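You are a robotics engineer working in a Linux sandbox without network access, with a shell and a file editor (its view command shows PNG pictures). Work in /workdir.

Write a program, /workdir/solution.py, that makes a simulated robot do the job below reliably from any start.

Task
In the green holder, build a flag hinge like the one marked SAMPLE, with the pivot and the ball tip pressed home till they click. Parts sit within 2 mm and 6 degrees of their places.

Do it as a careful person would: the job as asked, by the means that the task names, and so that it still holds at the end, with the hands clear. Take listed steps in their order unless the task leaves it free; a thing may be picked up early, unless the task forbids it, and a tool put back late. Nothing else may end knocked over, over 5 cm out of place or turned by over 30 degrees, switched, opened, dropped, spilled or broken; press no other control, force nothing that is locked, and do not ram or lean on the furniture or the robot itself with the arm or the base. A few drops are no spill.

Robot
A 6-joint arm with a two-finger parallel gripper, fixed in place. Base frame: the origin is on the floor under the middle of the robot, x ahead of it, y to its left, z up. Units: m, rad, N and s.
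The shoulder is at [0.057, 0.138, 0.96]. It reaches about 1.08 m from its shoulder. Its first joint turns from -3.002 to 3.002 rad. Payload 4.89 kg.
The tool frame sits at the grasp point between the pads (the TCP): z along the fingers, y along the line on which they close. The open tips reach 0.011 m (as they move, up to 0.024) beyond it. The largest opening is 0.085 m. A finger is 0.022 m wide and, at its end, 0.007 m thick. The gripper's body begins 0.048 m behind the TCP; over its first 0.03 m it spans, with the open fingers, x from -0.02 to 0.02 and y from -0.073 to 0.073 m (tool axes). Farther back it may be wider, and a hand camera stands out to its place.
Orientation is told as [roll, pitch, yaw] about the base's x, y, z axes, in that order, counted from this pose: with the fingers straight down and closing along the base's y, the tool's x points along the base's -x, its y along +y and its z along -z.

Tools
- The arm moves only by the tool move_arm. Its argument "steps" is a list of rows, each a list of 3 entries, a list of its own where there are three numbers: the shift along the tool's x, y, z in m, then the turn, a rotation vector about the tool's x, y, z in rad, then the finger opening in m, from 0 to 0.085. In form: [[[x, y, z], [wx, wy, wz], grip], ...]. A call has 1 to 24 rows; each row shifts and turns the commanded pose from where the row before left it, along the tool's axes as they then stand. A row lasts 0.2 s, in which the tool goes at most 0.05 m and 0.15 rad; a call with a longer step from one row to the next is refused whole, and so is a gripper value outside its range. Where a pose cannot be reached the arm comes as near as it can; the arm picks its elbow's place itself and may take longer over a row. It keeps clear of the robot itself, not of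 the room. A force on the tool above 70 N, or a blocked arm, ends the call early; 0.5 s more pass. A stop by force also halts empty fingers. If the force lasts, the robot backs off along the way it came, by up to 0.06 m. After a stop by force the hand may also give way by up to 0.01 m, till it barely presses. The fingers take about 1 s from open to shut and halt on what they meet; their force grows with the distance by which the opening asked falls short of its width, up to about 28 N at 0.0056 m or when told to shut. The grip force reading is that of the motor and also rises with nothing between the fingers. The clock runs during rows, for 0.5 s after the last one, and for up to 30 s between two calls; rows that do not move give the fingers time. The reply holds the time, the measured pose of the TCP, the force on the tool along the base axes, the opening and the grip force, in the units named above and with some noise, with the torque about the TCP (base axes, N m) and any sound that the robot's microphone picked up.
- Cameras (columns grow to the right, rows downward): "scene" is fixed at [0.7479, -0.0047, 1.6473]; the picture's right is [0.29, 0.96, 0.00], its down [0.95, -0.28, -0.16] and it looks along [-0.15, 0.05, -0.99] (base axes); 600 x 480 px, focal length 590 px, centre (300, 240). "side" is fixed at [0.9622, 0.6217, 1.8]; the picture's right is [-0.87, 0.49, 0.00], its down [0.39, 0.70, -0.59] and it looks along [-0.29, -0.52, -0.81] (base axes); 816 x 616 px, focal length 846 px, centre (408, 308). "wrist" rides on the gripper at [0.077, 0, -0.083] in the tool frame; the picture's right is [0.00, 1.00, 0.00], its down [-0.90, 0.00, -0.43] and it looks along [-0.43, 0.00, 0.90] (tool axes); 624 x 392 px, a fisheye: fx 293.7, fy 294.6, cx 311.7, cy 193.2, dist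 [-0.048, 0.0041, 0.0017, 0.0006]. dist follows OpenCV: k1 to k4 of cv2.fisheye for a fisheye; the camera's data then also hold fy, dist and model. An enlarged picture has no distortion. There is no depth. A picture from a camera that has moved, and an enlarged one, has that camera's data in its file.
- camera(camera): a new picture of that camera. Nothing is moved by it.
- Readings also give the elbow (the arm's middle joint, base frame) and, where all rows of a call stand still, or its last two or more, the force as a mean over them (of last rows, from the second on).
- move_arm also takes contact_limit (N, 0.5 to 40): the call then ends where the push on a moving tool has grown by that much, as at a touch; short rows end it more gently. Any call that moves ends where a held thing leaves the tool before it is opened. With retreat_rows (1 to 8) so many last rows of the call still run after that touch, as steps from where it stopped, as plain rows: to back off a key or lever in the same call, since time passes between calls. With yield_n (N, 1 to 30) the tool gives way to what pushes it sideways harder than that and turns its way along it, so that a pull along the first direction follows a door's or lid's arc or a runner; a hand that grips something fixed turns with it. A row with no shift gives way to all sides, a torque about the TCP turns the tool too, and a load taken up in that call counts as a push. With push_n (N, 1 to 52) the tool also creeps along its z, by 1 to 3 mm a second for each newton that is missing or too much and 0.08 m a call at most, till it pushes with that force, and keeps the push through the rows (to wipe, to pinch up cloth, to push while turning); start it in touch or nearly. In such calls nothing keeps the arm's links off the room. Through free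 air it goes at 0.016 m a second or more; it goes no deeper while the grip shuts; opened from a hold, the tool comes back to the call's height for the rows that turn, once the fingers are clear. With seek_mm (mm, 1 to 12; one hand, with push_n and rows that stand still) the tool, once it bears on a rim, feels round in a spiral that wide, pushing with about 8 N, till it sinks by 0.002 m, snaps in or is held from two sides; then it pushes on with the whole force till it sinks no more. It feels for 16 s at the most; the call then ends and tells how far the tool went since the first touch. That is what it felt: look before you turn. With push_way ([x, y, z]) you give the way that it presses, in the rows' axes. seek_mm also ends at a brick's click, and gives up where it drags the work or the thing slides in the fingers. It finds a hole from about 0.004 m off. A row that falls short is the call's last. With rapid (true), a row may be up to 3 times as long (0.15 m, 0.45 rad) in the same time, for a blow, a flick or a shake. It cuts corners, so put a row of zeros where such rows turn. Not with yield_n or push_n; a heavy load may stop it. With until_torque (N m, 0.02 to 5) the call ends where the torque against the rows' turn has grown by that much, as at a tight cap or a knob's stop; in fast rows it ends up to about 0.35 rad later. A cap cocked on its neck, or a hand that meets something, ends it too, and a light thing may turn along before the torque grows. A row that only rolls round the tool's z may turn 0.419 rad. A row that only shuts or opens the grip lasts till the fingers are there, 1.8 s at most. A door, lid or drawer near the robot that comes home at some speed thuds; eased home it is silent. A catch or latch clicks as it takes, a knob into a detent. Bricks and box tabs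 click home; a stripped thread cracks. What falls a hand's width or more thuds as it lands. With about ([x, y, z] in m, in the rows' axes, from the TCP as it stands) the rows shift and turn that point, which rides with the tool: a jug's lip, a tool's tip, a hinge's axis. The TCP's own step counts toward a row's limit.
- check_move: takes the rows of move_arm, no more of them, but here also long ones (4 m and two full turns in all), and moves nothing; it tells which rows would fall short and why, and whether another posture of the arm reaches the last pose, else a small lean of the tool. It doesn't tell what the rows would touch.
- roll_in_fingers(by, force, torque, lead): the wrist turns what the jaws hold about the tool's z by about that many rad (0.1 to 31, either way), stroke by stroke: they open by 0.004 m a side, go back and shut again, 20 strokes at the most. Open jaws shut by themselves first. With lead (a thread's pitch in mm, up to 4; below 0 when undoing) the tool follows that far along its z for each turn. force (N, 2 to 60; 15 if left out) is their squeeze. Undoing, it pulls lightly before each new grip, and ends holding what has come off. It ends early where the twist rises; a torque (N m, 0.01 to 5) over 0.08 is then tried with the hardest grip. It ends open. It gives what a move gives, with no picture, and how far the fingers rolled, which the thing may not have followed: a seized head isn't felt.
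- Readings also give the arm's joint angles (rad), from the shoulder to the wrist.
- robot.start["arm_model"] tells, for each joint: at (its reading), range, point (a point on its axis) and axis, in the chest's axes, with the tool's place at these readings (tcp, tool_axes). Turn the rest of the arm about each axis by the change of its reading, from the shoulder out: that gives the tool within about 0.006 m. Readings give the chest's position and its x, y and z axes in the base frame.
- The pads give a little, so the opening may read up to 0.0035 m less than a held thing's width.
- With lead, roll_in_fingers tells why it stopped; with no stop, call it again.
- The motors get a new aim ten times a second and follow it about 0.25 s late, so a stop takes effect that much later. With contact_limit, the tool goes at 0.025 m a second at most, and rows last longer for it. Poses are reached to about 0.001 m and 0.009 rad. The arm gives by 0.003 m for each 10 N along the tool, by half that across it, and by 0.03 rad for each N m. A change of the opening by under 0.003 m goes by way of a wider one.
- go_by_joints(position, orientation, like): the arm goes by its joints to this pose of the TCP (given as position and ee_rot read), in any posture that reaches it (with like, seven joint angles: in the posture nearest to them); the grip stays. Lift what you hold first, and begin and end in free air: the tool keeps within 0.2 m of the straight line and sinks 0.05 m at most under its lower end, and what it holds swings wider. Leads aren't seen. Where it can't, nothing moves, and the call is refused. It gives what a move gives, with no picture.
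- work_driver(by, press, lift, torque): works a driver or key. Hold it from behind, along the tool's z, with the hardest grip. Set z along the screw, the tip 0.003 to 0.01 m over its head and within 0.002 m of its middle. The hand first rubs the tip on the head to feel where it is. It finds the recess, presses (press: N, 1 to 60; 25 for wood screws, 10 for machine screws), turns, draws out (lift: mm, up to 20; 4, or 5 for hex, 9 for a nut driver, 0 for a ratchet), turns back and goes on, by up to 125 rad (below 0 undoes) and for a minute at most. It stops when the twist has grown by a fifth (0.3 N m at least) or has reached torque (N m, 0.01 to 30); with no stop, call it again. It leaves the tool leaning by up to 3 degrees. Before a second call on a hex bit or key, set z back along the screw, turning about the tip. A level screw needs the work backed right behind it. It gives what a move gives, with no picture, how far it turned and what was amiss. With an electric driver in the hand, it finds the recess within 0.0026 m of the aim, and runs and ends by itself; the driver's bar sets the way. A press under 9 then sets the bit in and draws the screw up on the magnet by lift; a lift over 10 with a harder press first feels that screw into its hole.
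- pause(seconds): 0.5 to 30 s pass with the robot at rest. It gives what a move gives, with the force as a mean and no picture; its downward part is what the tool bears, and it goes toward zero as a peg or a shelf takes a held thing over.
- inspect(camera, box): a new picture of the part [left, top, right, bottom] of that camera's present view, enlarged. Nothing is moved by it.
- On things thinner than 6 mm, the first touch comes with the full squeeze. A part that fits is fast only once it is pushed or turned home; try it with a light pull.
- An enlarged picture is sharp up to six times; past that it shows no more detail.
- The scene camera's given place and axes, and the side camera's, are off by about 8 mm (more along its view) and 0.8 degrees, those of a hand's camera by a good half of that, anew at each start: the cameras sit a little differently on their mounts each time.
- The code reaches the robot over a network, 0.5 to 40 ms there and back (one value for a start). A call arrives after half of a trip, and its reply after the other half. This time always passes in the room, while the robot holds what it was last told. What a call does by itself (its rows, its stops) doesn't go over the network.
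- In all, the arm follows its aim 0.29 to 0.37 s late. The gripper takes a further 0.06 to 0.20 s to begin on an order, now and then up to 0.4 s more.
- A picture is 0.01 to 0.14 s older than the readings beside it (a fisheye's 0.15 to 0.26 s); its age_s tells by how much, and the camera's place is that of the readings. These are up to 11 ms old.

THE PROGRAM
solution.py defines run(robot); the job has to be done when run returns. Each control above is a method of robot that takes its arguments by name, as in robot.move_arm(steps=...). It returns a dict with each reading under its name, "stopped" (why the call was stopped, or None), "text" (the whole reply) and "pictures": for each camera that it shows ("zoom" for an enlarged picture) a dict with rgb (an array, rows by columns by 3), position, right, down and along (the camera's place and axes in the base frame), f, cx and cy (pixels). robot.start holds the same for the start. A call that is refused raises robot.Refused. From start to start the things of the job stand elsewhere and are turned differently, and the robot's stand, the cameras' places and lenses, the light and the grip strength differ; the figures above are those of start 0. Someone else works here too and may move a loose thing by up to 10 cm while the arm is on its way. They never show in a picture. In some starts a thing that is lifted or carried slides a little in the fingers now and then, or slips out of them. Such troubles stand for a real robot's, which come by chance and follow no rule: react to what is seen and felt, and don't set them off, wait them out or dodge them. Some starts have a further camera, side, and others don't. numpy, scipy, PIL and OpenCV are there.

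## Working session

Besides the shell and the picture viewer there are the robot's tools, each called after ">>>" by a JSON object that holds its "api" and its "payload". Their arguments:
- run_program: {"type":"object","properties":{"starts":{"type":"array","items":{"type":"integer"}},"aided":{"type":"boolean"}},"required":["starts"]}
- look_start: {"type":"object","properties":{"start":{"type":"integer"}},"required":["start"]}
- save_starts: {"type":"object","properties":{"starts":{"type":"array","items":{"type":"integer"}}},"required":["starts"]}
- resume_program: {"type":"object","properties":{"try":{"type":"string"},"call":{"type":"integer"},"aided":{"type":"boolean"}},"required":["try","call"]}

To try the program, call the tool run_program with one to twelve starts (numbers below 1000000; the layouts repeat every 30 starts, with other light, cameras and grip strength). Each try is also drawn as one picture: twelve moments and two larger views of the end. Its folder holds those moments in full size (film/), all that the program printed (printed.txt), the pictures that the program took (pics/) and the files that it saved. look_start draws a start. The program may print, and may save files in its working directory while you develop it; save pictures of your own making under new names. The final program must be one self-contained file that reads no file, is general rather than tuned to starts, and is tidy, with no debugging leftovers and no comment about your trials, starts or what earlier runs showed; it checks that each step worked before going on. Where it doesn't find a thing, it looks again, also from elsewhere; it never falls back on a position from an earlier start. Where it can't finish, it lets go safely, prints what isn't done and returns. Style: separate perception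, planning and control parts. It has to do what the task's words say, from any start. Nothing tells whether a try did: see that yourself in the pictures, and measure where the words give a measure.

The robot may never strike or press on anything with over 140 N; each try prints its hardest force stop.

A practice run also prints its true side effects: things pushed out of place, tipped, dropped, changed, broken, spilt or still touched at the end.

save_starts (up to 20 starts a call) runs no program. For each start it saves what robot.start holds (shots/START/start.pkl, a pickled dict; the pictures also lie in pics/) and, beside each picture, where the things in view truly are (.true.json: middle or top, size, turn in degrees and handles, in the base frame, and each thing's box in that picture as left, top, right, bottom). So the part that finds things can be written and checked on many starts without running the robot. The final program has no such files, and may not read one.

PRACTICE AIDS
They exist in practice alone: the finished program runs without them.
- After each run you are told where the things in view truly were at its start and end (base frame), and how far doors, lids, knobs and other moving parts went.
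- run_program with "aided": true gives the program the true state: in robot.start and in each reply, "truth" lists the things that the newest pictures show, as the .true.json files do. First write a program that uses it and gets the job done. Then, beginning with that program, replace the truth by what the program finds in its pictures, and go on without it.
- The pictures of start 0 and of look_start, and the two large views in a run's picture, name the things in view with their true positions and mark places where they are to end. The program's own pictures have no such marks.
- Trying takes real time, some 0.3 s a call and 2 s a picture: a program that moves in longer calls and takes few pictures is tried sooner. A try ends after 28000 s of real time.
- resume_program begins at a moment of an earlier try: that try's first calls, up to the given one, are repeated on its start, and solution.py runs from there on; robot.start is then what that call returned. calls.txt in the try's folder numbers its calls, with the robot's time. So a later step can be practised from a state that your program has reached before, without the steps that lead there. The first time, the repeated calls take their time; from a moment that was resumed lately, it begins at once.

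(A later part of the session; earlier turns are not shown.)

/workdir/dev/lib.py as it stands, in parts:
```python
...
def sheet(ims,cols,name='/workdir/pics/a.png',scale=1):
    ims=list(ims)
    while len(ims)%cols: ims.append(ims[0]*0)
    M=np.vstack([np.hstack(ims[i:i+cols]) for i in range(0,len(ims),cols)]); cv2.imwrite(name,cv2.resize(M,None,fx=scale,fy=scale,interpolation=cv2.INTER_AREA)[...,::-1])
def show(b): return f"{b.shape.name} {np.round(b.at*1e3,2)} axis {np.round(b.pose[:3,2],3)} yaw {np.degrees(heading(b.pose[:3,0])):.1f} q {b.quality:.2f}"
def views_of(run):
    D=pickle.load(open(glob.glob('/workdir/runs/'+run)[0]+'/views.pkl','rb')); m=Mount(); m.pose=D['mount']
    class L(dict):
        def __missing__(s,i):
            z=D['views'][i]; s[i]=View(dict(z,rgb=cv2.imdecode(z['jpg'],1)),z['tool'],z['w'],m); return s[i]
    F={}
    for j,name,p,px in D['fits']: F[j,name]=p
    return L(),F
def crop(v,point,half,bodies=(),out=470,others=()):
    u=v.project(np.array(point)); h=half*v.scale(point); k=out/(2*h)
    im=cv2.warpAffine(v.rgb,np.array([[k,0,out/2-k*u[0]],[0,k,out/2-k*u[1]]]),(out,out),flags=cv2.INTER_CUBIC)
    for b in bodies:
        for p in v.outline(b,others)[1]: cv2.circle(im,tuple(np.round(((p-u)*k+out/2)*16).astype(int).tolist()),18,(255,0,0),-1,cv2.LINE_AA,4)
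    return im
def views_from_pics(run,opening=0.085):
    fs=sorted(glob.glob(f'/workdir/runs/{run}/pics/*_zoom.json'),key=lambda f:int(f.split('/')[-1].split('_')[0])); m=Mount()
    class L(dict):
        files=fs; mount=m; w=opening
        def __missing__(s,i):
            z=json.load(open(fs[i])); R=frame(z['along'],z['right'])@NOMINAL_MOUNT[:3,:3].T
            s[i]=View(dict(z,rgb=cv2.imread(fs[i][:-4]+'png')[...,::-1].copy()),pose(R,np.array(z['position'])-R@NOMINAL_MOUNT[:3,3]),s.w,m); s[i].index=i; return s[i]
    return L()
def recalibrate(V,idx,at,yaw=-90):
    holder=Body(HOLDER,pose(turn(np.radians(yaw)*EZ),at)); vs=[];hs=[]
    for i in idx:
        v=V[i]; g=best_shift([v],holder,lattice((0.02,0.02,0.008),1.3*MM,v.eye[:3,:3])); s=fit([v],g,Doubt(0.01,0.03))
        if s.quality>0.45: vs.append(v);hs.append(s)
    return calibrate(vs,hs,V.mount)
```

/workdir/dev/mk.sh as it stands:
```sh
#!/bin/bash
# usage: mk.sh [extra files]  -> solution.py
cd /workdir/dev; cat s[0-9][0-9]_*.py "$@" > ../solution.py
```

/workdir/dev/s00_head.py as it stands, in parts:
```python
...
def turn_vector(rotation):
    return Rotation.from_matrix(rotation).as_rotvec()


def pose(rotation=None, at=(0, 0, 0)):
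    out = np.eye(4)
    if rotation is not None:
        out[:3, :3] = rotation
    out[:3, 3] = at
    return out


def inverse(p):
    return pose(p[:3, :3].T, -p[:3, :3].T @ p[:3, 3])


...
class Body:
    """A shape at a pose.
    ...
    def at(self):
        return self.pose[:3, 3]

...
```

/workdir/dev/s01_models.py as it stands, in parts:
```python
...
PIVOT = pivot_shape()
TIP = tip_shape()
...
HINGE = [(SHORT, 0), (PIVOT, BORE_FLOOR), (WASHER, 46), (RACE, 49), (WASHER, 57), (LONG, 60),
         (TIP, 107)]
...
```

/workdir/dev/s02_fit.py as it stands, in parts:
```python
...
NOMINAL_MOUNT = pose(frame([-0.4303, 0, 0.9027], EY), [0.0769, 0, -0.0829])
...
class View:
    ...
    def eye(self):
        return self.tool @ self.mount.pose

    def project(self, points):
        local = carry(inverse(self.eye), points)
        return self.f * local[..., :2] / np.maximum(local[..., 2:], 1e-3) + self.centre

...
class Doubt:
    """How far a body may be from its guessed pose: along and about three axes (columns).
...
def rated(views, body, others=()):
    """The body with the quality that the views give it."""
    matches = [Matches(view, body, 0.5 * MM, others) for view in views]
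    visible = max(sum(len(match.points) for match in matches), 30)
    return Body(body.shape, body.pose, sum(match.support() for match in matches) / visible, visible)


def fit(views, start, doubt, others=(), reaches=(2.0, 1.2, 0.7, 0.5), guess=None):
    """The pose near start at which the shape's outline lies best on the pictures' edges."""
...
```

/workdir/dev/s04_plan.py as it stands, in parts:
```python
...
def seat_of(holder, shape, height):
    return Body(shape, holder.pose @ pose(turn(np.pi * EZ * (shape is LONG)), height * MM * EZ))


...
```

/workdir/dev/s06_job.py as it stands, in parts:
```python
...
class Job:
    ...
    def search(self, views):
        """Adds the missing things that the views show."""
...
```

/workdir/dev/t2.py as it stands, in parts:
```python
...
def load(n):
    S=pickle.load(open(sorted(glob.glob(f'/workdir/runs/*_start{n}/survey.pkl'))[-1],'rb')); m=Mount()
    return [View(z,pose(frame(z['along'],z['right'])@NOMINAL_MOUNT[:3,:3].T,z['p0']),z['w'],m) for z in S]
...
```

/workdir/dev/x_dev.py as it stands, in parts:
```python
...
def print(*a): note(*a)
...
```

View /workdir/pics/a.png

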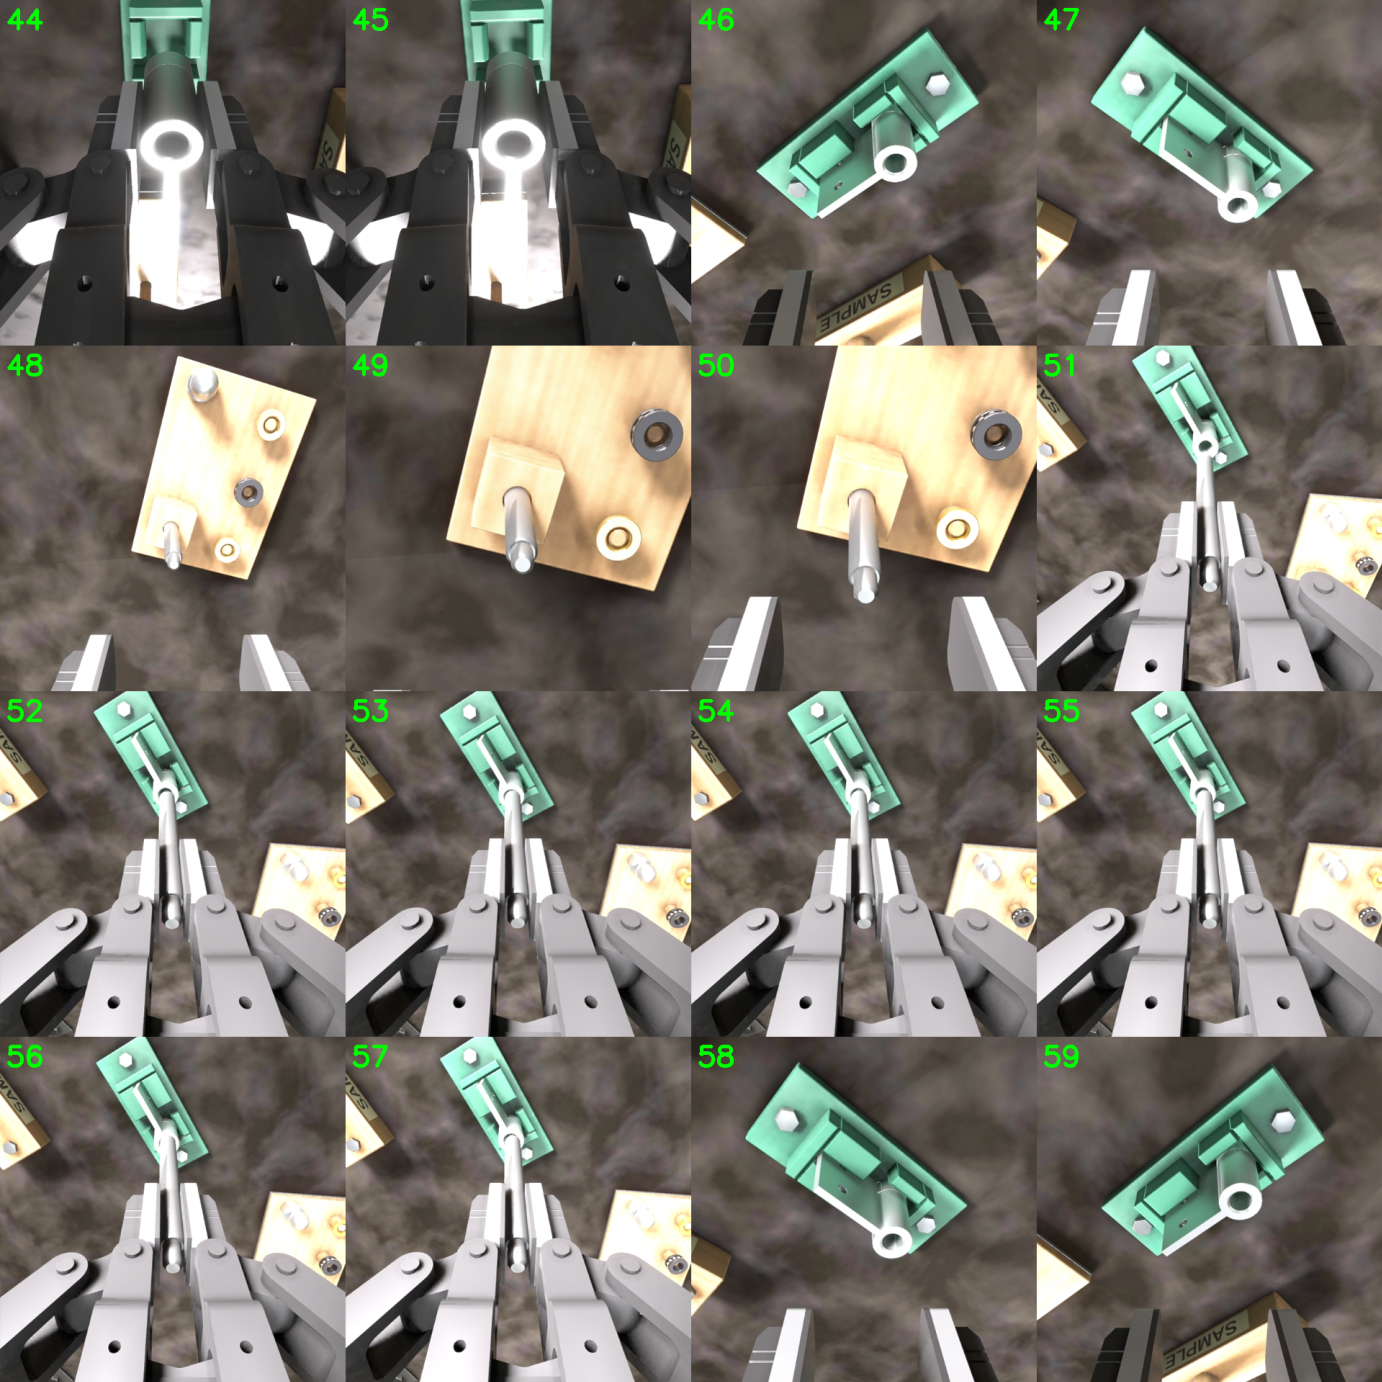

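```bash
cd /workdir; cat > /tmp/a.py <<'E'
exec(open('/workdir/dev/lib.py').read())
V=views_from_pics('038_start1919')
h=recalibrate(V,range(2,8),[0.81,-0.015,0.758]); print(show(h)); e=inverse(NOMINAL_MOUNT)@V.mount.pose; print(e[:3,3]*1e3,np.degrees(turn_vector(e[:3,:3])))
for i in range(2,8): print(i,V[i].eye[:3,3],show(fit([V[i]],h,Doubt(0.003,0.003))), rated([V[i]],h).quality)
for i in (46,47,58,59): print(i,show(fit([V[i]],h,Doubt((0.003,0.003,0.0001),0.003))))
sheet([crop(V[i],h.middle,0.07,[h]) for i in range(2,8)],3)
E
python /tmp/a.py
```

```text
holder [811.33 -14.52 759.08] axis [-0.002 -0.     1.   ] yaw -89.9 q 0.76
[-3.57   2.876 -0.664] [-0.177 -0.241 -0.038]
2 [ 0.663 -0.03   1.025] holder [811.2  -14.47 759.26] axis [-0.003 -0.     1.   ] yaw -89.9 q 0.80 0.822772520232549
3 [ 0.79  -0.103  1.055] holder [811.32 -14.44 759.21] axis [-0.001  0.001  1.   ] yaw -89.9 q 0.87 0.8170974155069582
4 [ 0.701 -0.101  1.035] holder [811.45 -14.65 759.24] axis [-0.005  0.001  1.   ] yaw -89.9 q 0.76 0.696828834235662
5 [ 0.936 -0.062  1.034] holder [811.21 -14.57 758.77] axis [0.001 0.001 1.   ] yaw -89.9 q 0.83 0.8011769684059619
6 [0.696 0.047 1.034] holder [811.38 -14.55 759.09] axis [-0.004 -0.002  1.   ] yaw -89.9 q 0.76 0.7213987835720486
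7 [0.931 0.008 1.035] holder [810.99 -14.75 758.45] axis [0.001 0.001 1.   ] yaw -89.8 q 0.78 0.6984766177961771
46 holder [811.11 -14.64 759.13] axis [-0.004 -0.001  1.   ] yaw -89.9 q 0.65
47 holder [811.28 -14.59 759.14] axis [-0.004 -0.     1.   ] yaw -89.9 q 0.66
58 holder [811.04 -14.84 759.14] axis [-0.004  0.     1.   ] yaw -89.9 q 0.67
59 holder [811.19 -14.51 759.15] axis [-0.004 -0.     1.   ] yaw -89.9 q 0.64
```

View /workdir/pics/a.png

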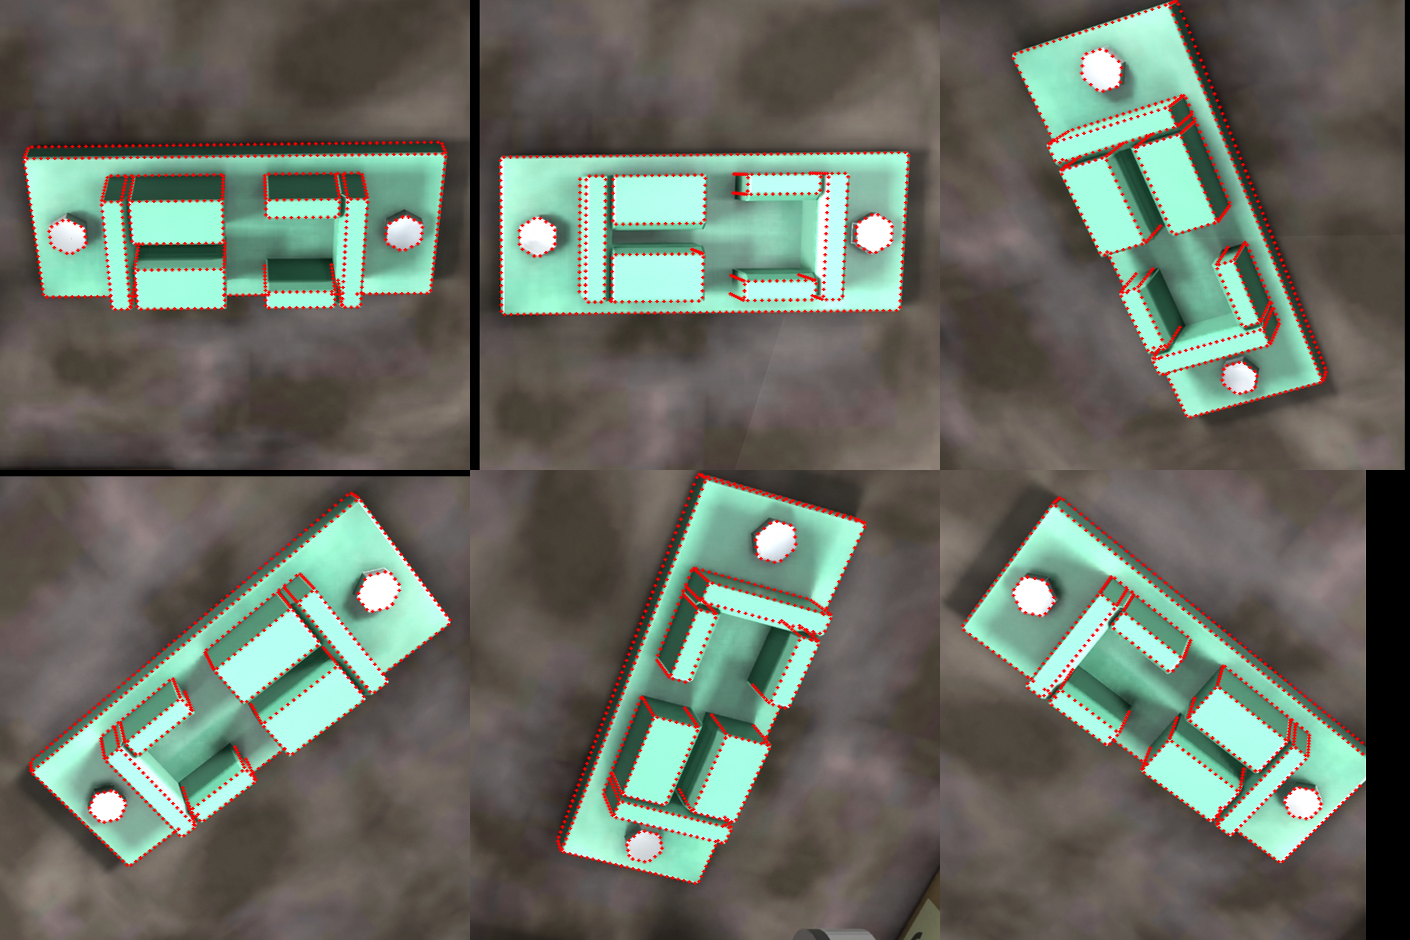

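```bash
cd /workdir; grep -H "      mount" runs/03[0-3]_*/log.txt | python -c "
import sys,re,numpy as np
E=[]
for l in sys.stdin:
    m=re.search(r'holder \[([^\]]*)\].* q ([\d.]+)',l); p=np.array(eval(m.group(1)))
    if abs(p[1])>400: continue
    e=[(p[0]-810+25)%50-25,(p[1]+15.2+25)%50-25,p[2]-758,float(m.group(2))]; E.append(e)
    if np.hypot(*e[:2])>0.5: print(l[5:19],np.round(e,2))
E=np.array(E); print(len(E),E.mean(0).round(2),E.std(0).round(2),E.min(0).round(2),E.max(0).round(2))"; dev/mk.sh x_dev.py
```

```text
031_start144/l [0.2  0.5  0.1  0.71]
032_start487/l [ 0.4  -0.6  -0.5   0.75]
30 [ 0.12 -0.08 -0.07  0.72] [0.17 0.24 0.65 0.03] [-0.2  -0.6  -1.2   0.67] [0.4  0.5  1.   0.77]
```

>>> {"api": "run_program", "payload": {"starts": [1919,1764]}}

```text
start 1919: the program ran to its end; ended at 712 s after 388 calls; force stops 0; side effects: none; picture: runs/039_start1919/film.png
truly, at the start (base frame, m): short hinge wing middle [0.854, -0.16, 0.773], turned -44.0 degrees; brass washer middle [0.757, 0.236, 0.771], turned -125.0 degrees; black ball race middle [0.731, 0.199, 0.774], turned -125.0 degrees; brass washer middle [0.705, 0.161, 0.771], turned -125.0 degrees; long hinge wing middle [0.676, -0.152, 0.772], turned 40.0 degrees; stepped pivot middle [0.791, 0.2, 0.812], turned -125.0 degrees; ball tip middle [0.741, 0.122, 0.775], turned -23.0 degrees
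truly, at the end (base frame, m): short hinge wing middle [0.81, -0.034, 0.781], turned -90.0 degrees; brass washer middle [0.81, -0.015, 0.805], turned -148.0 degrees; black ball race middle [0.81, -0.015, 0.811], turned -135.0 degrees; brass washer middle [0.81, -0.015, 0.816], turned -135.0 degrees; long hinge wing middle [0.81, 0.019, 0.84], turned 90.0 degrees; stepped pivot middle [0.81, -0.015, 0.823], turned -176.0 degrees; ball tip middle [0.81, -0.015, 0.88], turned -30.0 degrees; parts board middle [0.749, 0.186, 0.772], turned -125.0 degrees; parts board middle [0.77, -0.205, 0.768], turned -90.0 degrees; raking hook middle [1.19, 0.129, 0.937], turned -87.0 degrees
truly, parts that move: hinge's free leaf turns from 178 (shut) to 0 (open) degrees: -0 at the start, -0 to -0 on the way, -0 at the end; hinge's free leaf turns from 178 (shut) to 0 (open) degrees: -0 at the start, -0 to -0 on the way, -0 at the end; hinge's free leaf turns from 178 (shut) to 0 (open) degrees: -0 at the start, -0 to -0 on the way, -0 at the end
The hinge is built.

start 1764: the program ran to its end; ended at 546 s after 306 calls; force stops 0; side effects: none; picture: runs/039_start1764/film.png
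truly, at the start (base frame, m): short hinge wing middle [0.895, -0.344, 0.773], turned -162.0 degrees; brass washer middle [0.796, 0.219, 0.771], turned -119.0 degrees; black ball race middle [0.774, 0.178, 0.774], turned -119.0 degrees; brass washer middle [0.751, 0.138, 0.771], turned -119.0 degrees; long hinge wing middle [0.941, -0.216, 0.772], turned -114.0 degrees; stepped pivot middle [0.833, 0.185, 0.812], turned -119.0 degrees; ball tip middle [0.802, 0.128, 0.775], turned -119.0 degrees
truly, at the end (base frame, m): short hinge wing middle [0.91, -0.034, 0.781], turned -89.0 degrees; brass washer middle [0.91, -0.015, 0.816], turned -132.0 degrees; black ball race middle [0.91, -0.016, 0.811], turned -154.0 degrees; brass washer middle [0.91, -0.016, 0.805], turned -112.0 degrees; long hinge wing middle [0.91, 0.019, 0.84], turned 90.0 degrees; stepped pivot middle [0.91, -0.015, 0.823], turned -135.0 degrees; ball tip middle [0.91, -0.015, 0.88], turned -127.0 degrees; parts board middle [0.793, 0.168, 0.772], turned -119.0 degrees; parts board middle [0.87, -0.205, 0.768], turned -90.0 degrees; raking hook middle [1.29, 0.129, 0.937], turned -87.0 degrees
truly, parts that move: press ram slides from 0 (shut) to 86 (open) mm: -0 at the start, -0 to -0 on the way, -0 at the end; hinge's free leaf turns from 178 (shut) to 0 (open) degrees: -0 at the start, -0 to -0 on the way, -0 at the end; hinge's free leaf turns from 178 (shut) to 0 (open) degrees: -0 at the start, -0 to -0 on the way, -0 at the end; hinge's free leaf turns from 178 (shut) to 0 (open) degrees: -0 at the start, -0 to -0 on the way, -0 at the end
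The hinge is built.
```

```bash
cd /workdir; grep -E "mount|^> (search|look_closer|set_down|approach)|find_held|find_over|find_again.*ball tip" runs/039_start1919/log.txt | sed -E 's/^ +//' | cut -c1-150 | head -60; echo; grep -E "mount|^> (search|look_closer)|ball tip" runs/039_start1764/log.txt | sed -E 's/ ax \[[^]]*\]//; s/^ +//' | cut -c1-150 | head -24
```

```text
mount [-3.07  2.76 -0.1 ] [-0.15 -0.33  0.01] holder [810.4, -14.9, 757.4] ax [-0.002, -0.0, 1.0] yaw -90.0 q 0.75
> search
> look_closer ball tip [833.2, 18.0, 760.3] ax [-0.996, -0.0, -0.089] yaw -90.0 q 0.36
> look_closer ball tip [831.2, -82.0, 760.3] ax [-0.996, -0.0, -0.089] yaw -90.0 q 0.36
> search
> look_closer ball tip [679.4, -556.7, 770.3] ax [0.704, 0.704, -0.089] yaw 135.0 q 0.34
> look_closer ball tip [706.8, -554.7, 760.3] ax [-0.704, 0.704, -0.089] yaw -135.0 q 0.34
> search
> look_closer ball tip [742.1, 122.0, 759.4] ax [0.0, 0.0, 1.0] yaw 0.0 q 0.34
find_again [35, 36, 37]  ball tip [741.4, 122.3, 759.8] ax [-0.002, 0.002, 1.0] yaw -10.4 q 0.76 moved [-0.0, 0.0, 0.0] 6deg
> approach short wing [840.7, -147.2, 750.7] ax [0.002, 0.006, 1.0] yaw -37.8 q 0.53
> set_down
find_held [41]  short wing [810.3, -14.7, 807.0] ax [0.004, 0.0, 1.0] yaw -87.1 q 0.54 moved [0.1, 0.1, 1.3] 3deg
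find_held [42]  short wing [810.2, -20.3, 802.1] ax [0.0, 0.194, 0.981] yaw -91.0 q 0.82 moved [-0.1, -5.7, -1.4] 11deg
find_held [43]  short wing [811.2, -14.4, 806.1] ax [-0.005, 0.001, 1.0] yaw -89.8 q 0.74 moved [-0.1, -0.0, 0.3] 0deg
find_over [44, 45]  short wing [810.5, -14.2, 757.5] ax [-0.004, -0.001, 1.0] yaw -89.6 q 0.73 moved [0.1, 0.7, 0.1] 0deg
> approach pivot [789.2, 199.1, 759.2] ax [0.026, 0.004, 1.0] yaw -124.6 q 0.61
find_again [46]  ball tip [741.1, 122.1, 758.5] ax [0.003, 0.0, 1.0] yaw -10.4 q 0.68 moved [-0.3, -0.3, -1.3] 0deg
> set_down
find_held [49]  pivot [814.8, -9.1, 836.2] ax [-0.062, -0.069, 0.996] yaw -134.8 q 0.63 moved [4.1, 6.3, 1.3] 5deg
find_held [50]  pivot [810.5, -13.5, 833.2] ax [-0.012, -0.012, 1.0] yaw -134.9 q 0.64 moved [0.5, 1.2, -0.3] 1deg
find_held [51]  pivot [811.0, -14.6, 832.7] ax [-0.003, -0.001, 1.0] yaw -134.9 q 0.65 moved [0.1, 0.3, -0.4] 0deg
find_held [52]  pivot [810.2, -15.4, 833.4] ax [-0.003, 0.001, 1.0] yaw -135.0 q 0.66 moved [0.1, 0.1, -0.2] 0deg
find_held [53]  pivot [811.2, -14.3, 832.2] ax [-0.001, 0.003, 1.0] yaw -135.0 q 0.66 moved [-0.1, -0.1, -0.3] 0deg
find_held [54]  pivot [809.9, -16.6, 834.7] ax [-0.007, -0.009, 1.0] yaw -135.0 q 0.65 moved [0.3, 0.5, 0.3] 0deg
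find_held [55]  pivot [811.1, -13.6, 834.0] ax [-0.003, 0.005, 1.0] yaw -135.0 q 0.66 moved [-0.3, -0.6, -0.1] 0deg
find_over [58, 59] NONE pivot [804.7, -21.9, 769.2] ax [-0.312, -0.086, 0.946] yaw -89.6 q 0.29 moved [-5.7, -7.0, -0.2] 19deg
> search
find_over [65, 66] NONE pivot [794.6, 202.4, 764.2] ax [-0.31, 0.197, 0.93] yaw -124.4 q 0.17 moved [3.2, 2.8, 4.0] 21deg
> look_closer pivot [665.0, -23.0, 754.4] ax [0.668, 0.744, 0.0] yaw 138.1 q 0.60
> look_closer ball tip [951.5, -148.1, 770.3] ax [0.962, -0.258, -0.089] yaw 75.0 q 0.27
> look_closer ball tip [970.1, -156.0, 759.4] ax [0.0, 0.0, 1.0] yaw 0.0 q 0.21
> search
> approach pivot [665.8, -22.3, 755.1] ax [0.642, 0.767, 0.001] yaw 140.1 q 0.92
> set_down
find_held [80]  pivot [810.1, -14.5, 835.6] ax [0.007, 0.002, 1.0] yaw 106.3 q 0.71 moved [-0.4, 0.2, -0.3] 1deg
find_over [81, 82]  pivot [810.7, -14.9, 770.0] ax [-0.003, 0.001, 1.0] yaw -90.0 q 0.73 moved [0.3, 0.0, 0.6] 0deg
> approach washer [757.5, 236.6, 770.3] ax [-0.0, -0.0, 1.0] yaw -121.4 q 0.91
find_again [83]  ball tip [741.4, 122.7, 760.3] ax [0.0, -0.001, 1.0] yaw -124.6 q 0.82 moved [-0.0, 0.5, -0.2] 0deg
> set_down
find_held [86]  washer [810.2, -14.8, 908.1] ax [0.007, -0.016, 1.0] yaw -135.0 q 0.96 moved [-0.2, 0.3, 0.6] 1deg
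find_over [87, 88]  washer [810.6, -14.8, 803.5] ax [-0.022, 0.007, 1.0] yaw -90.6 q 0.91 moved [0.3, 0.2, 0.1] 1deg
> approach ball race [731.1, 198.9, 769.7] ax [0.0, -0.0, 1.0] yaw -122.8 q 0.85
find_again [89]  ball tip [741.3, 122.1, 758.3] ax [-0.001, 0.001, 1.0] yaw -124.6 q 0.71 moved [-0.1, -0.1, -2.3] 0deg
> set_down
find_held [92]  ball race [810.2, -15.4, 907.4] ax [0.008, 0.038, 0.999] yaw -135.2 q 0.90 moved [-0.1, -0.1, 0.1] 2deg
find_over [93, 94]  ball race [810.3, -14.7, 807.5] ax [-0.012, -0.011, 1.0] yaw -84.0 q 0.86 moved [0.0, 0.2, 1.1] 6deg
> approach washer [705.0, 160.9, 769.8] ax [-0.0, -0.0, 1.0] yaw -113.2 q 0.77
find_again [95]  ball tip [741.1, 122.4, 760.3] ax [0.001, -0.002, 1.0] yaw -124.6 q 0.76 moved [-0.3, 0.2, -0.2] 0deg
> set_down
find_held [98]  washer [810.8, -15.3, 905.1] ax [0.015, -0.018, 1.0] yaw -119.7 q 0.94 moved [0.1, 0.3, -1.0] 1deg
find_over [99, 100]  washer [810.6, -14.7, 814.6] ax [-0.017, -0.003, 1.0] yaw -89.7 q 0.84 moved [0.3, 0.2, 0.1] 1deg
> approach long wing [648.9, -174.4, 751.1] ax [0.042, 0.041, 0.998] yaw 39.8 q 0.79
> set_down
find_held [104]  long wing [811.5, -14.6, 906.4] ax [-0.007, 0.02, 1.0] yaw 90.0 q 0.66 moved [0.2, 0.3, -0.8] 1deg
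find_over [105, 106]  long wing [811.1, -15.2, 817.6] ax [-0.009, 0.013, 1.0] yaw 90.0 q 0.77 moved [0.8, -0.2, 0.1] 1deg
> approach ball tip [741.4, 122.2, 760.6] ax [0.002, -0.001, 1.0] yaw -124.6 q 0.51
find_again [107]  ball tip [741.6, 122.3, 760.2] ax [0.001, -0.002, 1.0] yaw -124.6 q 0.73 moved [0.2, 0.1, -0.4] 0deg
find_again [108]  ball tip [742.5, 121.8, 757.3] ax [-0.0, 0.002, 1.0] yaw -124.6 q 0.86 moved [1.1, -0.4, -3.2] 0deg
find_again [108, 109]  ball tip [742.0, 122.0, 758.9] ax [-0.0, 0.003, 1.0] yaw -127.5 q 0.88 moved [-0.5, 0.1, -1.1] 3deg

mount [ 3.24 -2.44 -1.39] [ 0.03 -0.79 -0.14] holder [910.1, -15.2, 757.6] yaw -89.9 q 0.67
> search
> look_closer ball tip [909.5, -61.4, 760.4] yaw 0.0 q 0.36
> look_closer ball tip [926.6, -14.5, 770.4] yaw -90.0 q 0.34
> search
> look_closer ball tip [936.6, 17.5, 760.4] yaw -90.0 q 0.34
find_again [24, 25, 26] NONE ball tip [928.6, -14.8, 772.5] yaw -90.3 q 0.35 moved [0.1, 0.1, 0.0] 1deg
> look_closer ball tip [920.6, -44.5, 760.4] yaw -90.0 q 0.32
> search
> look_closer ball tip [926.6, -14.5, 770.4] yaw -90.0 q 0.37
> look_closer ball tip [909.5, -61.4, 760.4] yaw 0.0 q 0.37
!! the ball tip was not found
Mishap: the ball tip was not found.
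> search
ball tip [802.2, 128.1, 760.3] yaw -118.8 q 0.53
> approach ball tip [802.2, 128.1, 760.3] yaw -118.8 q 0.53
> stand_off ball tip [802.2, 128.1, 760.3] yaw -118.8 q 0.53
find_again [85]  ball tip [802.0, 128.3, 759.9] yaw -118.8 q 0.63 moved [-0.1, 0.2, -0.5] 0deg
find_again [86]  ball tip [802.4, 128.6, 758.6] yaw -118.8 q 0.84 moved [0.2, 0.5, -1.7] 0deg
> stand_off ball tip [802.4, 128.6, 759.5] yaw -118.8 q 0.53
find_again [86, 87]  ball tip [801.8, 128.0, 761.0] yaw -126.7 q 0.81 moved [-0.6, -0.6, 1.5] 8deg
> pick_up ball tip [801.8, 128.0, 761.0] yaw -126.7 q 0.53
find_held [88]  ball tip [908.4, -14.1, 905.4] yaw -134.8 q 0.79 moved [0.7, -0.7, -0.9] 1deg
> release ball tip [909.9, -15.1, 864.6] yaw -134.9 q 0.00
```

```bash
cd /workdir; awk '/^> approach pivot/{n++} n==1' runs/039_start1919/log.txt | grep -v "view" | head -42 | cut -c1-160; cat > /tmp/a.py <<'E'
exec(open('/workdir/dev/lib.py').read())
V,F=views_of('039_start1919')
ims=[]
for i in (48,49,50):
    b=Body(PIVOT,F[i,'pivot']); ims+=[crop(V[i],b.middle,0.036,[b])]
for i in (48,49,50):
    b=Body(PIVOT,F[i,'pivot']); ims+=[crop(V[i],b.middle,0.036,[])]
sheet(ims,3)
E
python /tmp/a.py
```

```text
> approach pivot [789.2, 199.1, 759.2] ax [0.026, 0.004, 1.0] yaw -124.6 q 0.61
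      plan goal cost 0.00 snug False tool z [-0.03, -0.0, -1.0] y [-0.94, 0.34, 0.02] 0.1s
> stand_off pivot [789.2, 199.1, 759.2] ax [0.026, 0.004, 1.0] yaw -124.6 q 0.61
   #120 t219.0 [10]  p[792.8, 199.6, 968.3] F[-0.04, 0.17, 0.05] w0.0423 g0.1  
> check_surroundings
      find_again [46]  parts board [749.3, 186.0, 749.1] ax [-0.0, -0.002, 1.0] yaw -124.7 q 0.89 moved [-0.1, 0.1, -0.7] 0deg
      find_again [46]  pivot [792.9, 204.9, 757.5] ax [-0.017, -0.046, 0.999] yaw -125.0 q 0.62 moved [3.7, 5.8, -1.7] 4deg
      find_again [46]  ball race [730.8, 199.2, 768.4] ax [0.0, -0.0, 1.0] yaw -124.6 q 0.89 moved [-0.6, 0.2, -0.4] 0deg
      find_again [46]  washer [704.4, 161.0, 767.8] ax [-0.001, 0.0, 1.0] yaw -114.8 q 0.80 moved [-0.8, 0.2, -1.6] 6deg
      find_again [46]  washer [757.2, 237.1, 768.1] ax [-0.0, -0.001, 1.0] yaw -125.5 q 0.80 moved [-0.6, 0.6, -1.3] 4deg
      find_again [46]  ball tip [741.1, 122.1, 758.5] ax [0.003, 0.0, 1.0] yaw -10.4 q 0.68 moved [-0.3, -0.3, -1.3] 0deg
      find_again [47]  pivot [791.6, 201.3, 759.0] ax [-0.005, -0.015, 1.0] yaw -125.0 q 0.79 moved [-1.3, -3.6, -0.3] 2deg
> stand_off pivot [791.6, 201.3, 759.0] ax [-0.005, -0.015, 1.0] yaw -125.0 q 0.61
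   #123 t221.7 [5]  p[791.7, 200.0, 901.6] F[0.46, -0.06, -0.53] w0.0423 g0.1  
      find_again [47, 48]  pivot [791.3, 200.6, 760.8] ax [-0.005, -0.013, 1.0] yaw -120.3 q 0.76 moved [-0.4, -0.7, 1.8] 5deg
> pick_up pivot [791.3, 200.6, 760.8] ax [-0.005, -0.013, 1.0] yaw -120.3 q 0.61
   #125 t223.7 [4]  p[791.6, 198.6, 893.0] F[0.05, -0.02, -0.32] w0.0223 g0.1  
   #126 t225.1 [4]  p[791.6, 198.6, 894.9] F[0.04, 0.43, 0.08] w0.0223 g0.1  
   #127 t226.6 [4]  p[790.4, 198.8, 894.2] F[-0.02, -0.19, 0.32] w0.0223 g0.0  
   #128 t230.8 [18] push_n=5 p[791.0, 198.9, 856.2] F[0.17, 0.05, -0.01] w0.0223 g0.1  
   #129 t232.0 [3] push_n=2.5 p[790.9, 199.0, 853.3] F[-0.23, -0.27, -0.13] w0.0223 g0.1  
   #130 t233.0 [2] push_n=2.5 p[791.0, 198.9, 851.1] F[0.27, -0.21, 0.2] w0.0223 g0.0  
   #131 t234.9 [4]  p[791.0, 198.9, 851.2] F[0.03, -0.06, -0.15] w0.01 g29.8  
   #132 t237.1 [8]  p[790.7, 199.6, 897.5] F[-0.11, 0.12, -0.3] w0.01 g29.9  
> set_down
> line_up
   #133 t241.0 [16]  p[809.8, -16.0, 925.4] F[-0.04, -0.17, -0.41] w0.01 g29.8  
> measure_held
      find_held [49]  pivot [814.8, -9.1, 836.2] ax [-0.062, -0.069, 0.996] yaw -134.8 q 0.63 moved [4.1, 6.3, 1.3] 5deg
   #135 t243.0 [4]  p[810.2, -16.0, 897.6] F[-0.14, 0.12, -0.6] w0.01 g29.5  
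   #136 t247.3 [18] push_n=5 p[811.0, -15.8, 894.8] F[-0.65, 0.27, 4.03] w0.01 g29.4  
   #137 t251.1 [16] push_n=5 p[810.6, -15.7, 894.9] F[-0.28, 0.27, 4.41] w0.01 g29.5  
   #138 t253.1 [7]  p[809.8, -15.7, 923.1] F[0.01, 0.12, -0.34] w0.01 g30.4  
> measure_held
      find_held [50]  pivot [810.5, -13.5, 833.2] ax [-0.012, -0.012, 1.0] yaw -134.9 q 0.64 moved [0.5, 1.2, -0.3] 1deg
> line_up
   #140 t255.4 [4]  p[811.0, -15.3, 897.2] F[0.21, 0.0, -0.98] w0.01 g30.3  
   #141 t256.8 [4]  p[810.7, -16.7, 899.0] F[0.11, 0.19, -0.67] w0.01 g29.7  
   #142 t258.3 [4]  p[810.2, -16.1, 897.9] F[-0.24, 0.06, -0.76] w0.01 g30.1  
   #143 t262.5 [18] push_n=5 p[810.4, -16.2, 895.0] F[-0.49, 0.12, 3.9] w0.01 g29.9  
   #144 t266.3 [16] push_n=5 p[810.8, -16.2, 895.0] F[-0.83, 0.02, 4.56] w0.01 g29.3  
   #145 t268.3 [7]  p[810.9, -16.1, 923.0] F[0.06, 0.31, -0.6] w0.01 g29.9  
```

View /workdir/pics/a.png

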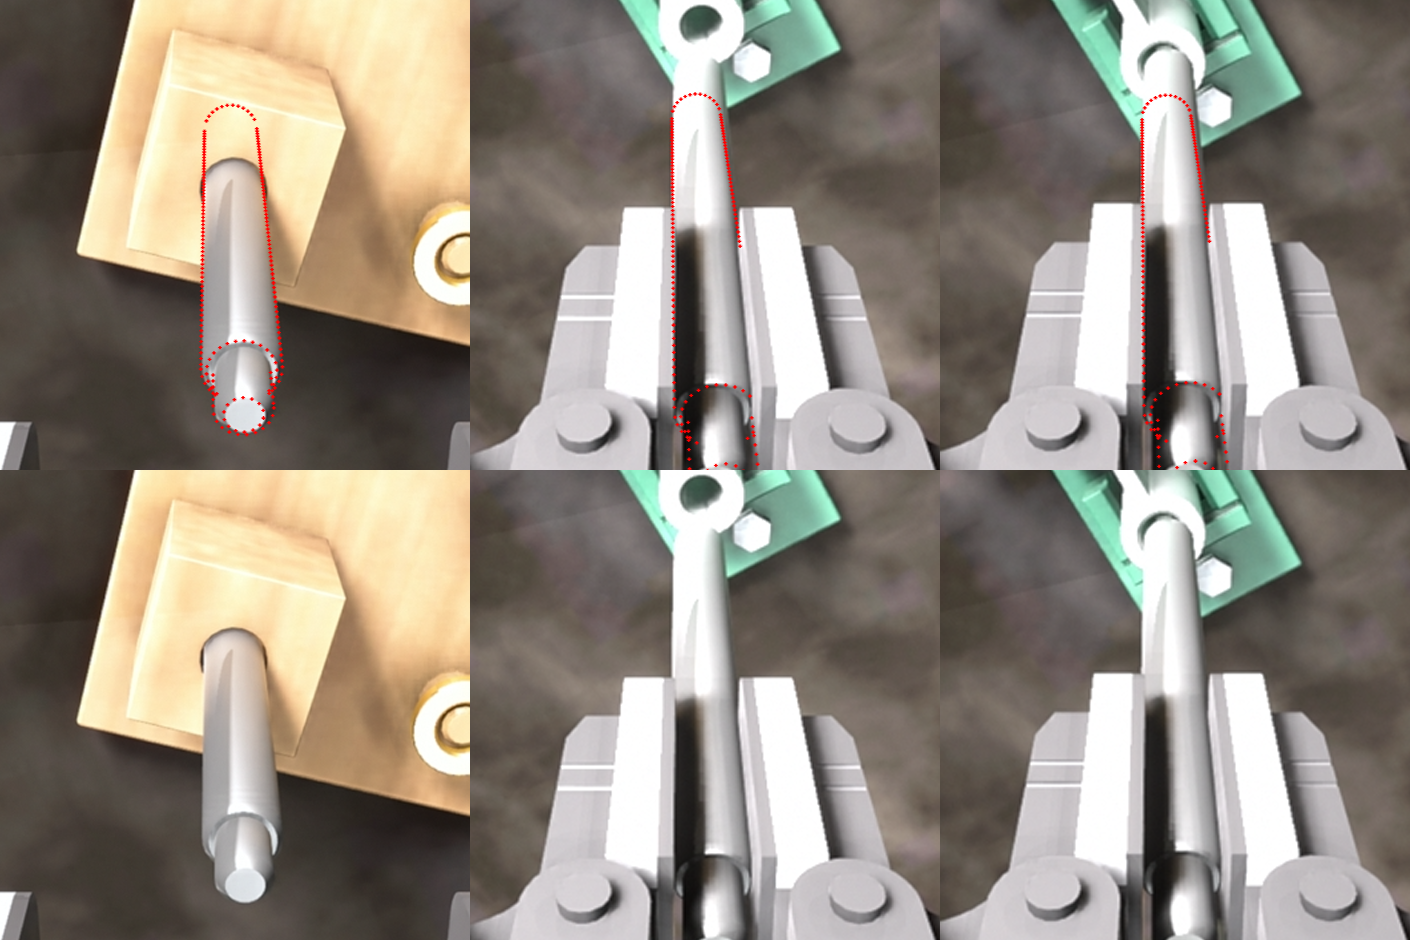

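```bash
cd /workdir; cat > /tmp/a.py <<'E'
exec(open('/workdir/dev/lib.py').read())
V,F=views_of('039_start1919'); W=views_from_pics('039_start1919')
for i in (2,5,7,49): print((inverse(V[i].tool)@W[i].tool)[:3,3]*1e3)
V2,F=views_of('039_start1764'); W=views_from_pics('039_start1764')
for i in (2,5,7,49): print((inverse(V2[i].tool)@W[i].tool)[:3,3]*1e3)
W=views_from_pics('038_start1919'); W.mount.pose=V[0].mount.pose
out=[]
for i in range(58,406):
    z=json.load(open(W.files[i])); p=np.array(z['position']); 
    out.append('O' if z['f']<1000 and p[2]>1.1 else '.')
s=''.join(out)
print([(58+m.start(),len(m.group())) for m in re.finditer('O+',s)])
E
python /tmp/a.py; ls runs/*/views.pkl | wc -l; grep inspect runs/038_start1919/calls.txt | awk 'NR%20==1{printf "%d:%s@%s ", NR-1,$1,$2}'
```

```text
[-1.212  0.54  -0.922]
[ 0.33  -0.788 -1.291]
[ 0.727  0.428 -1.12 ]
[-1.    -0.589 -1.236]
[-0.466  0.832 -1.203]
[-0.16  -0.885 -1.147]
[ 1.222 -0.263 -0.746]
[ 0.02   1.294 -1.305]
[(62, 5), (74, 5), (93, 5), (106, 5), (123, 5), (140, 5), (153, 5), (171, 5), (184, 5), (197, 5), (214, 5), (228, 5), (238, 5), (251, 5), (264, 5), (281, 5), (294, 5), (307, 5), (324, 5), (337, 5), (350, 5), (367, 5), (380, 5), (393, 5)]
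107
0:4@7.0 20:45@87.7 40:87@161.6 60:182@354.7 80:228@454.4 100:269@543.0 120:312@632.7 140:354@724.5 160:394@799.5 180:436@884.7 200:477@965.8 220:519@1052.9 240:564@1154.3 260:604@1240.0 280:645@1326.4 300:685@1408.4 320:727@1501.0 340:768@1581.1 360:809@1673.2 380:851@1767.1 400:891@1855.4 
```

```bash
cd /workdir; cat > /tmp/b.py <<'E'
exec(open('/workdir/dev/lib.py').read())
W=views_from_pics('038_start1919',0.03)
h=recalibrate(W,range(2,8),[0.81,-0.015,0.758])
class J(Job):
    def __init__(s): pass
    def look_closer(s,hint): print('     closer',show(hint)); s.searched.append(hint.middle)
    def look_over(s,seat): pass
j=J(); j.holder=h; j.height=h.at[2]-0.008; j.fixtures=[h]; j.loose=[]; j.built=[]; j.first_views=[]; j.first_found=[]; j.searched=[]
first=[W[i] for i in range(8,13)]
j.search(first); j.first_views=first; j.first_found=[Body(b.shape,b.pose) for b in j.loose]+[Body(TIP,pose(None,[0.7425,0.1225,0.761]))]
j.built=[seat_of(h,*HINGE[0])]
E
cat > /tmp/a.py <<'E'
exec(open('/tmp/b.py').read())
ims=[]
for k in (62,93,140,184,281,367):
    j.loose=[]; vs=[W[i] for i in range(k,k+5)]; print('survey',k); j.search(vs)
    for b in j.loose:
        if b.shape in(PIVOT,TIP): print('   ',show(b))
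    p=np.array([0.695,0.023,0.755]); v=min(vs,key=lambda v:np.linalg.norm(v.project(p)-v.size/2)); ims.append(crop(v,p,0.12,[b for b in j.loose if b.shape is PIVOT]))
sheet(ims,3)
E
python /tmp/a.py
```

```text
survey 62
     closer pivot [668.37 -22.52 756.08] axis [0.531 0.848 0.   ] yaw 147.9 q 0.61
     closer pivot [732.23 245.98 761.08] axis [0. 0. 1.] yaw 0.0 q 0.27
    ball tip [742.74 123.02 762.23] axis [ 0.001 -0.002  1.   ] yaw -124.6 q 0.54
survey 93
     closer pivot [668.37 -22.52 756.08] axis [0.531 0.848 0.   ] yaw 147.9 q 0.60
     closer pivot [786.23  16.48 766.08] axis [ 0. -1.  0.] yaw 0.0 q 0.36
    ball tip [742.79 123.07 761.8 ] axis [ 0.002 -0.     1.   ] yaw -124.5 q 0.62
survey 140
     closer pivot [668.37 -22.52 756.08] axis [0.531 0.848 0.   ] yaw 147.9 q 0.60
     closer pivot [877.16 436.91 766.08] axis [0.668 0.744 0.   ] yaw 138.1 q 0.26
    ball tip [742.44 123.03 762.59] axis [ 0.001 -0.002  1.   ] yaw -123.2 q 0.52
survey 184
     closer pivot [670.37 -20.52 756.08] axis [0.531 0.848 0.   ] yaw 147.9 q 0.61
     closer pivot [563.24 139.7  756.08] axis [ 0.171 -0.985  0.   ] yaw 9.9 q 0.32
    ball tip [742.6  122.97 762.49] axis [ 0.002 -0.001  1.   ] yaw -124.5 q 0.52
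survey 281
     closer pivot [668.37 -22.52 756.08] axis [0.531 0.848 0.   ] yaw 147.9 q 0.57
     closer pivot [798.23  -6.02 751.08] axis [0. 0. 1.] yaw 0.0 q 0.16
    ball tip [742.51 122.98 762.42] axis [-0.    -0.001  1.   ] yaw -124.6 q 0.52
survey 367
     closer pivot [668.37 -24.52 756.08] axis [0.531 0.848 0.   ] yaw 147.9 q 0.60
     closer pivot [882.49 461.53 756.08] axis [-0.043  0.999  0.   ] yaw -177.5 q 0.16
    ball tip [742.51 122.83 762.26] axis [ 0.001 -0.001  1.   ] yaw -124.6 q 0.52
```

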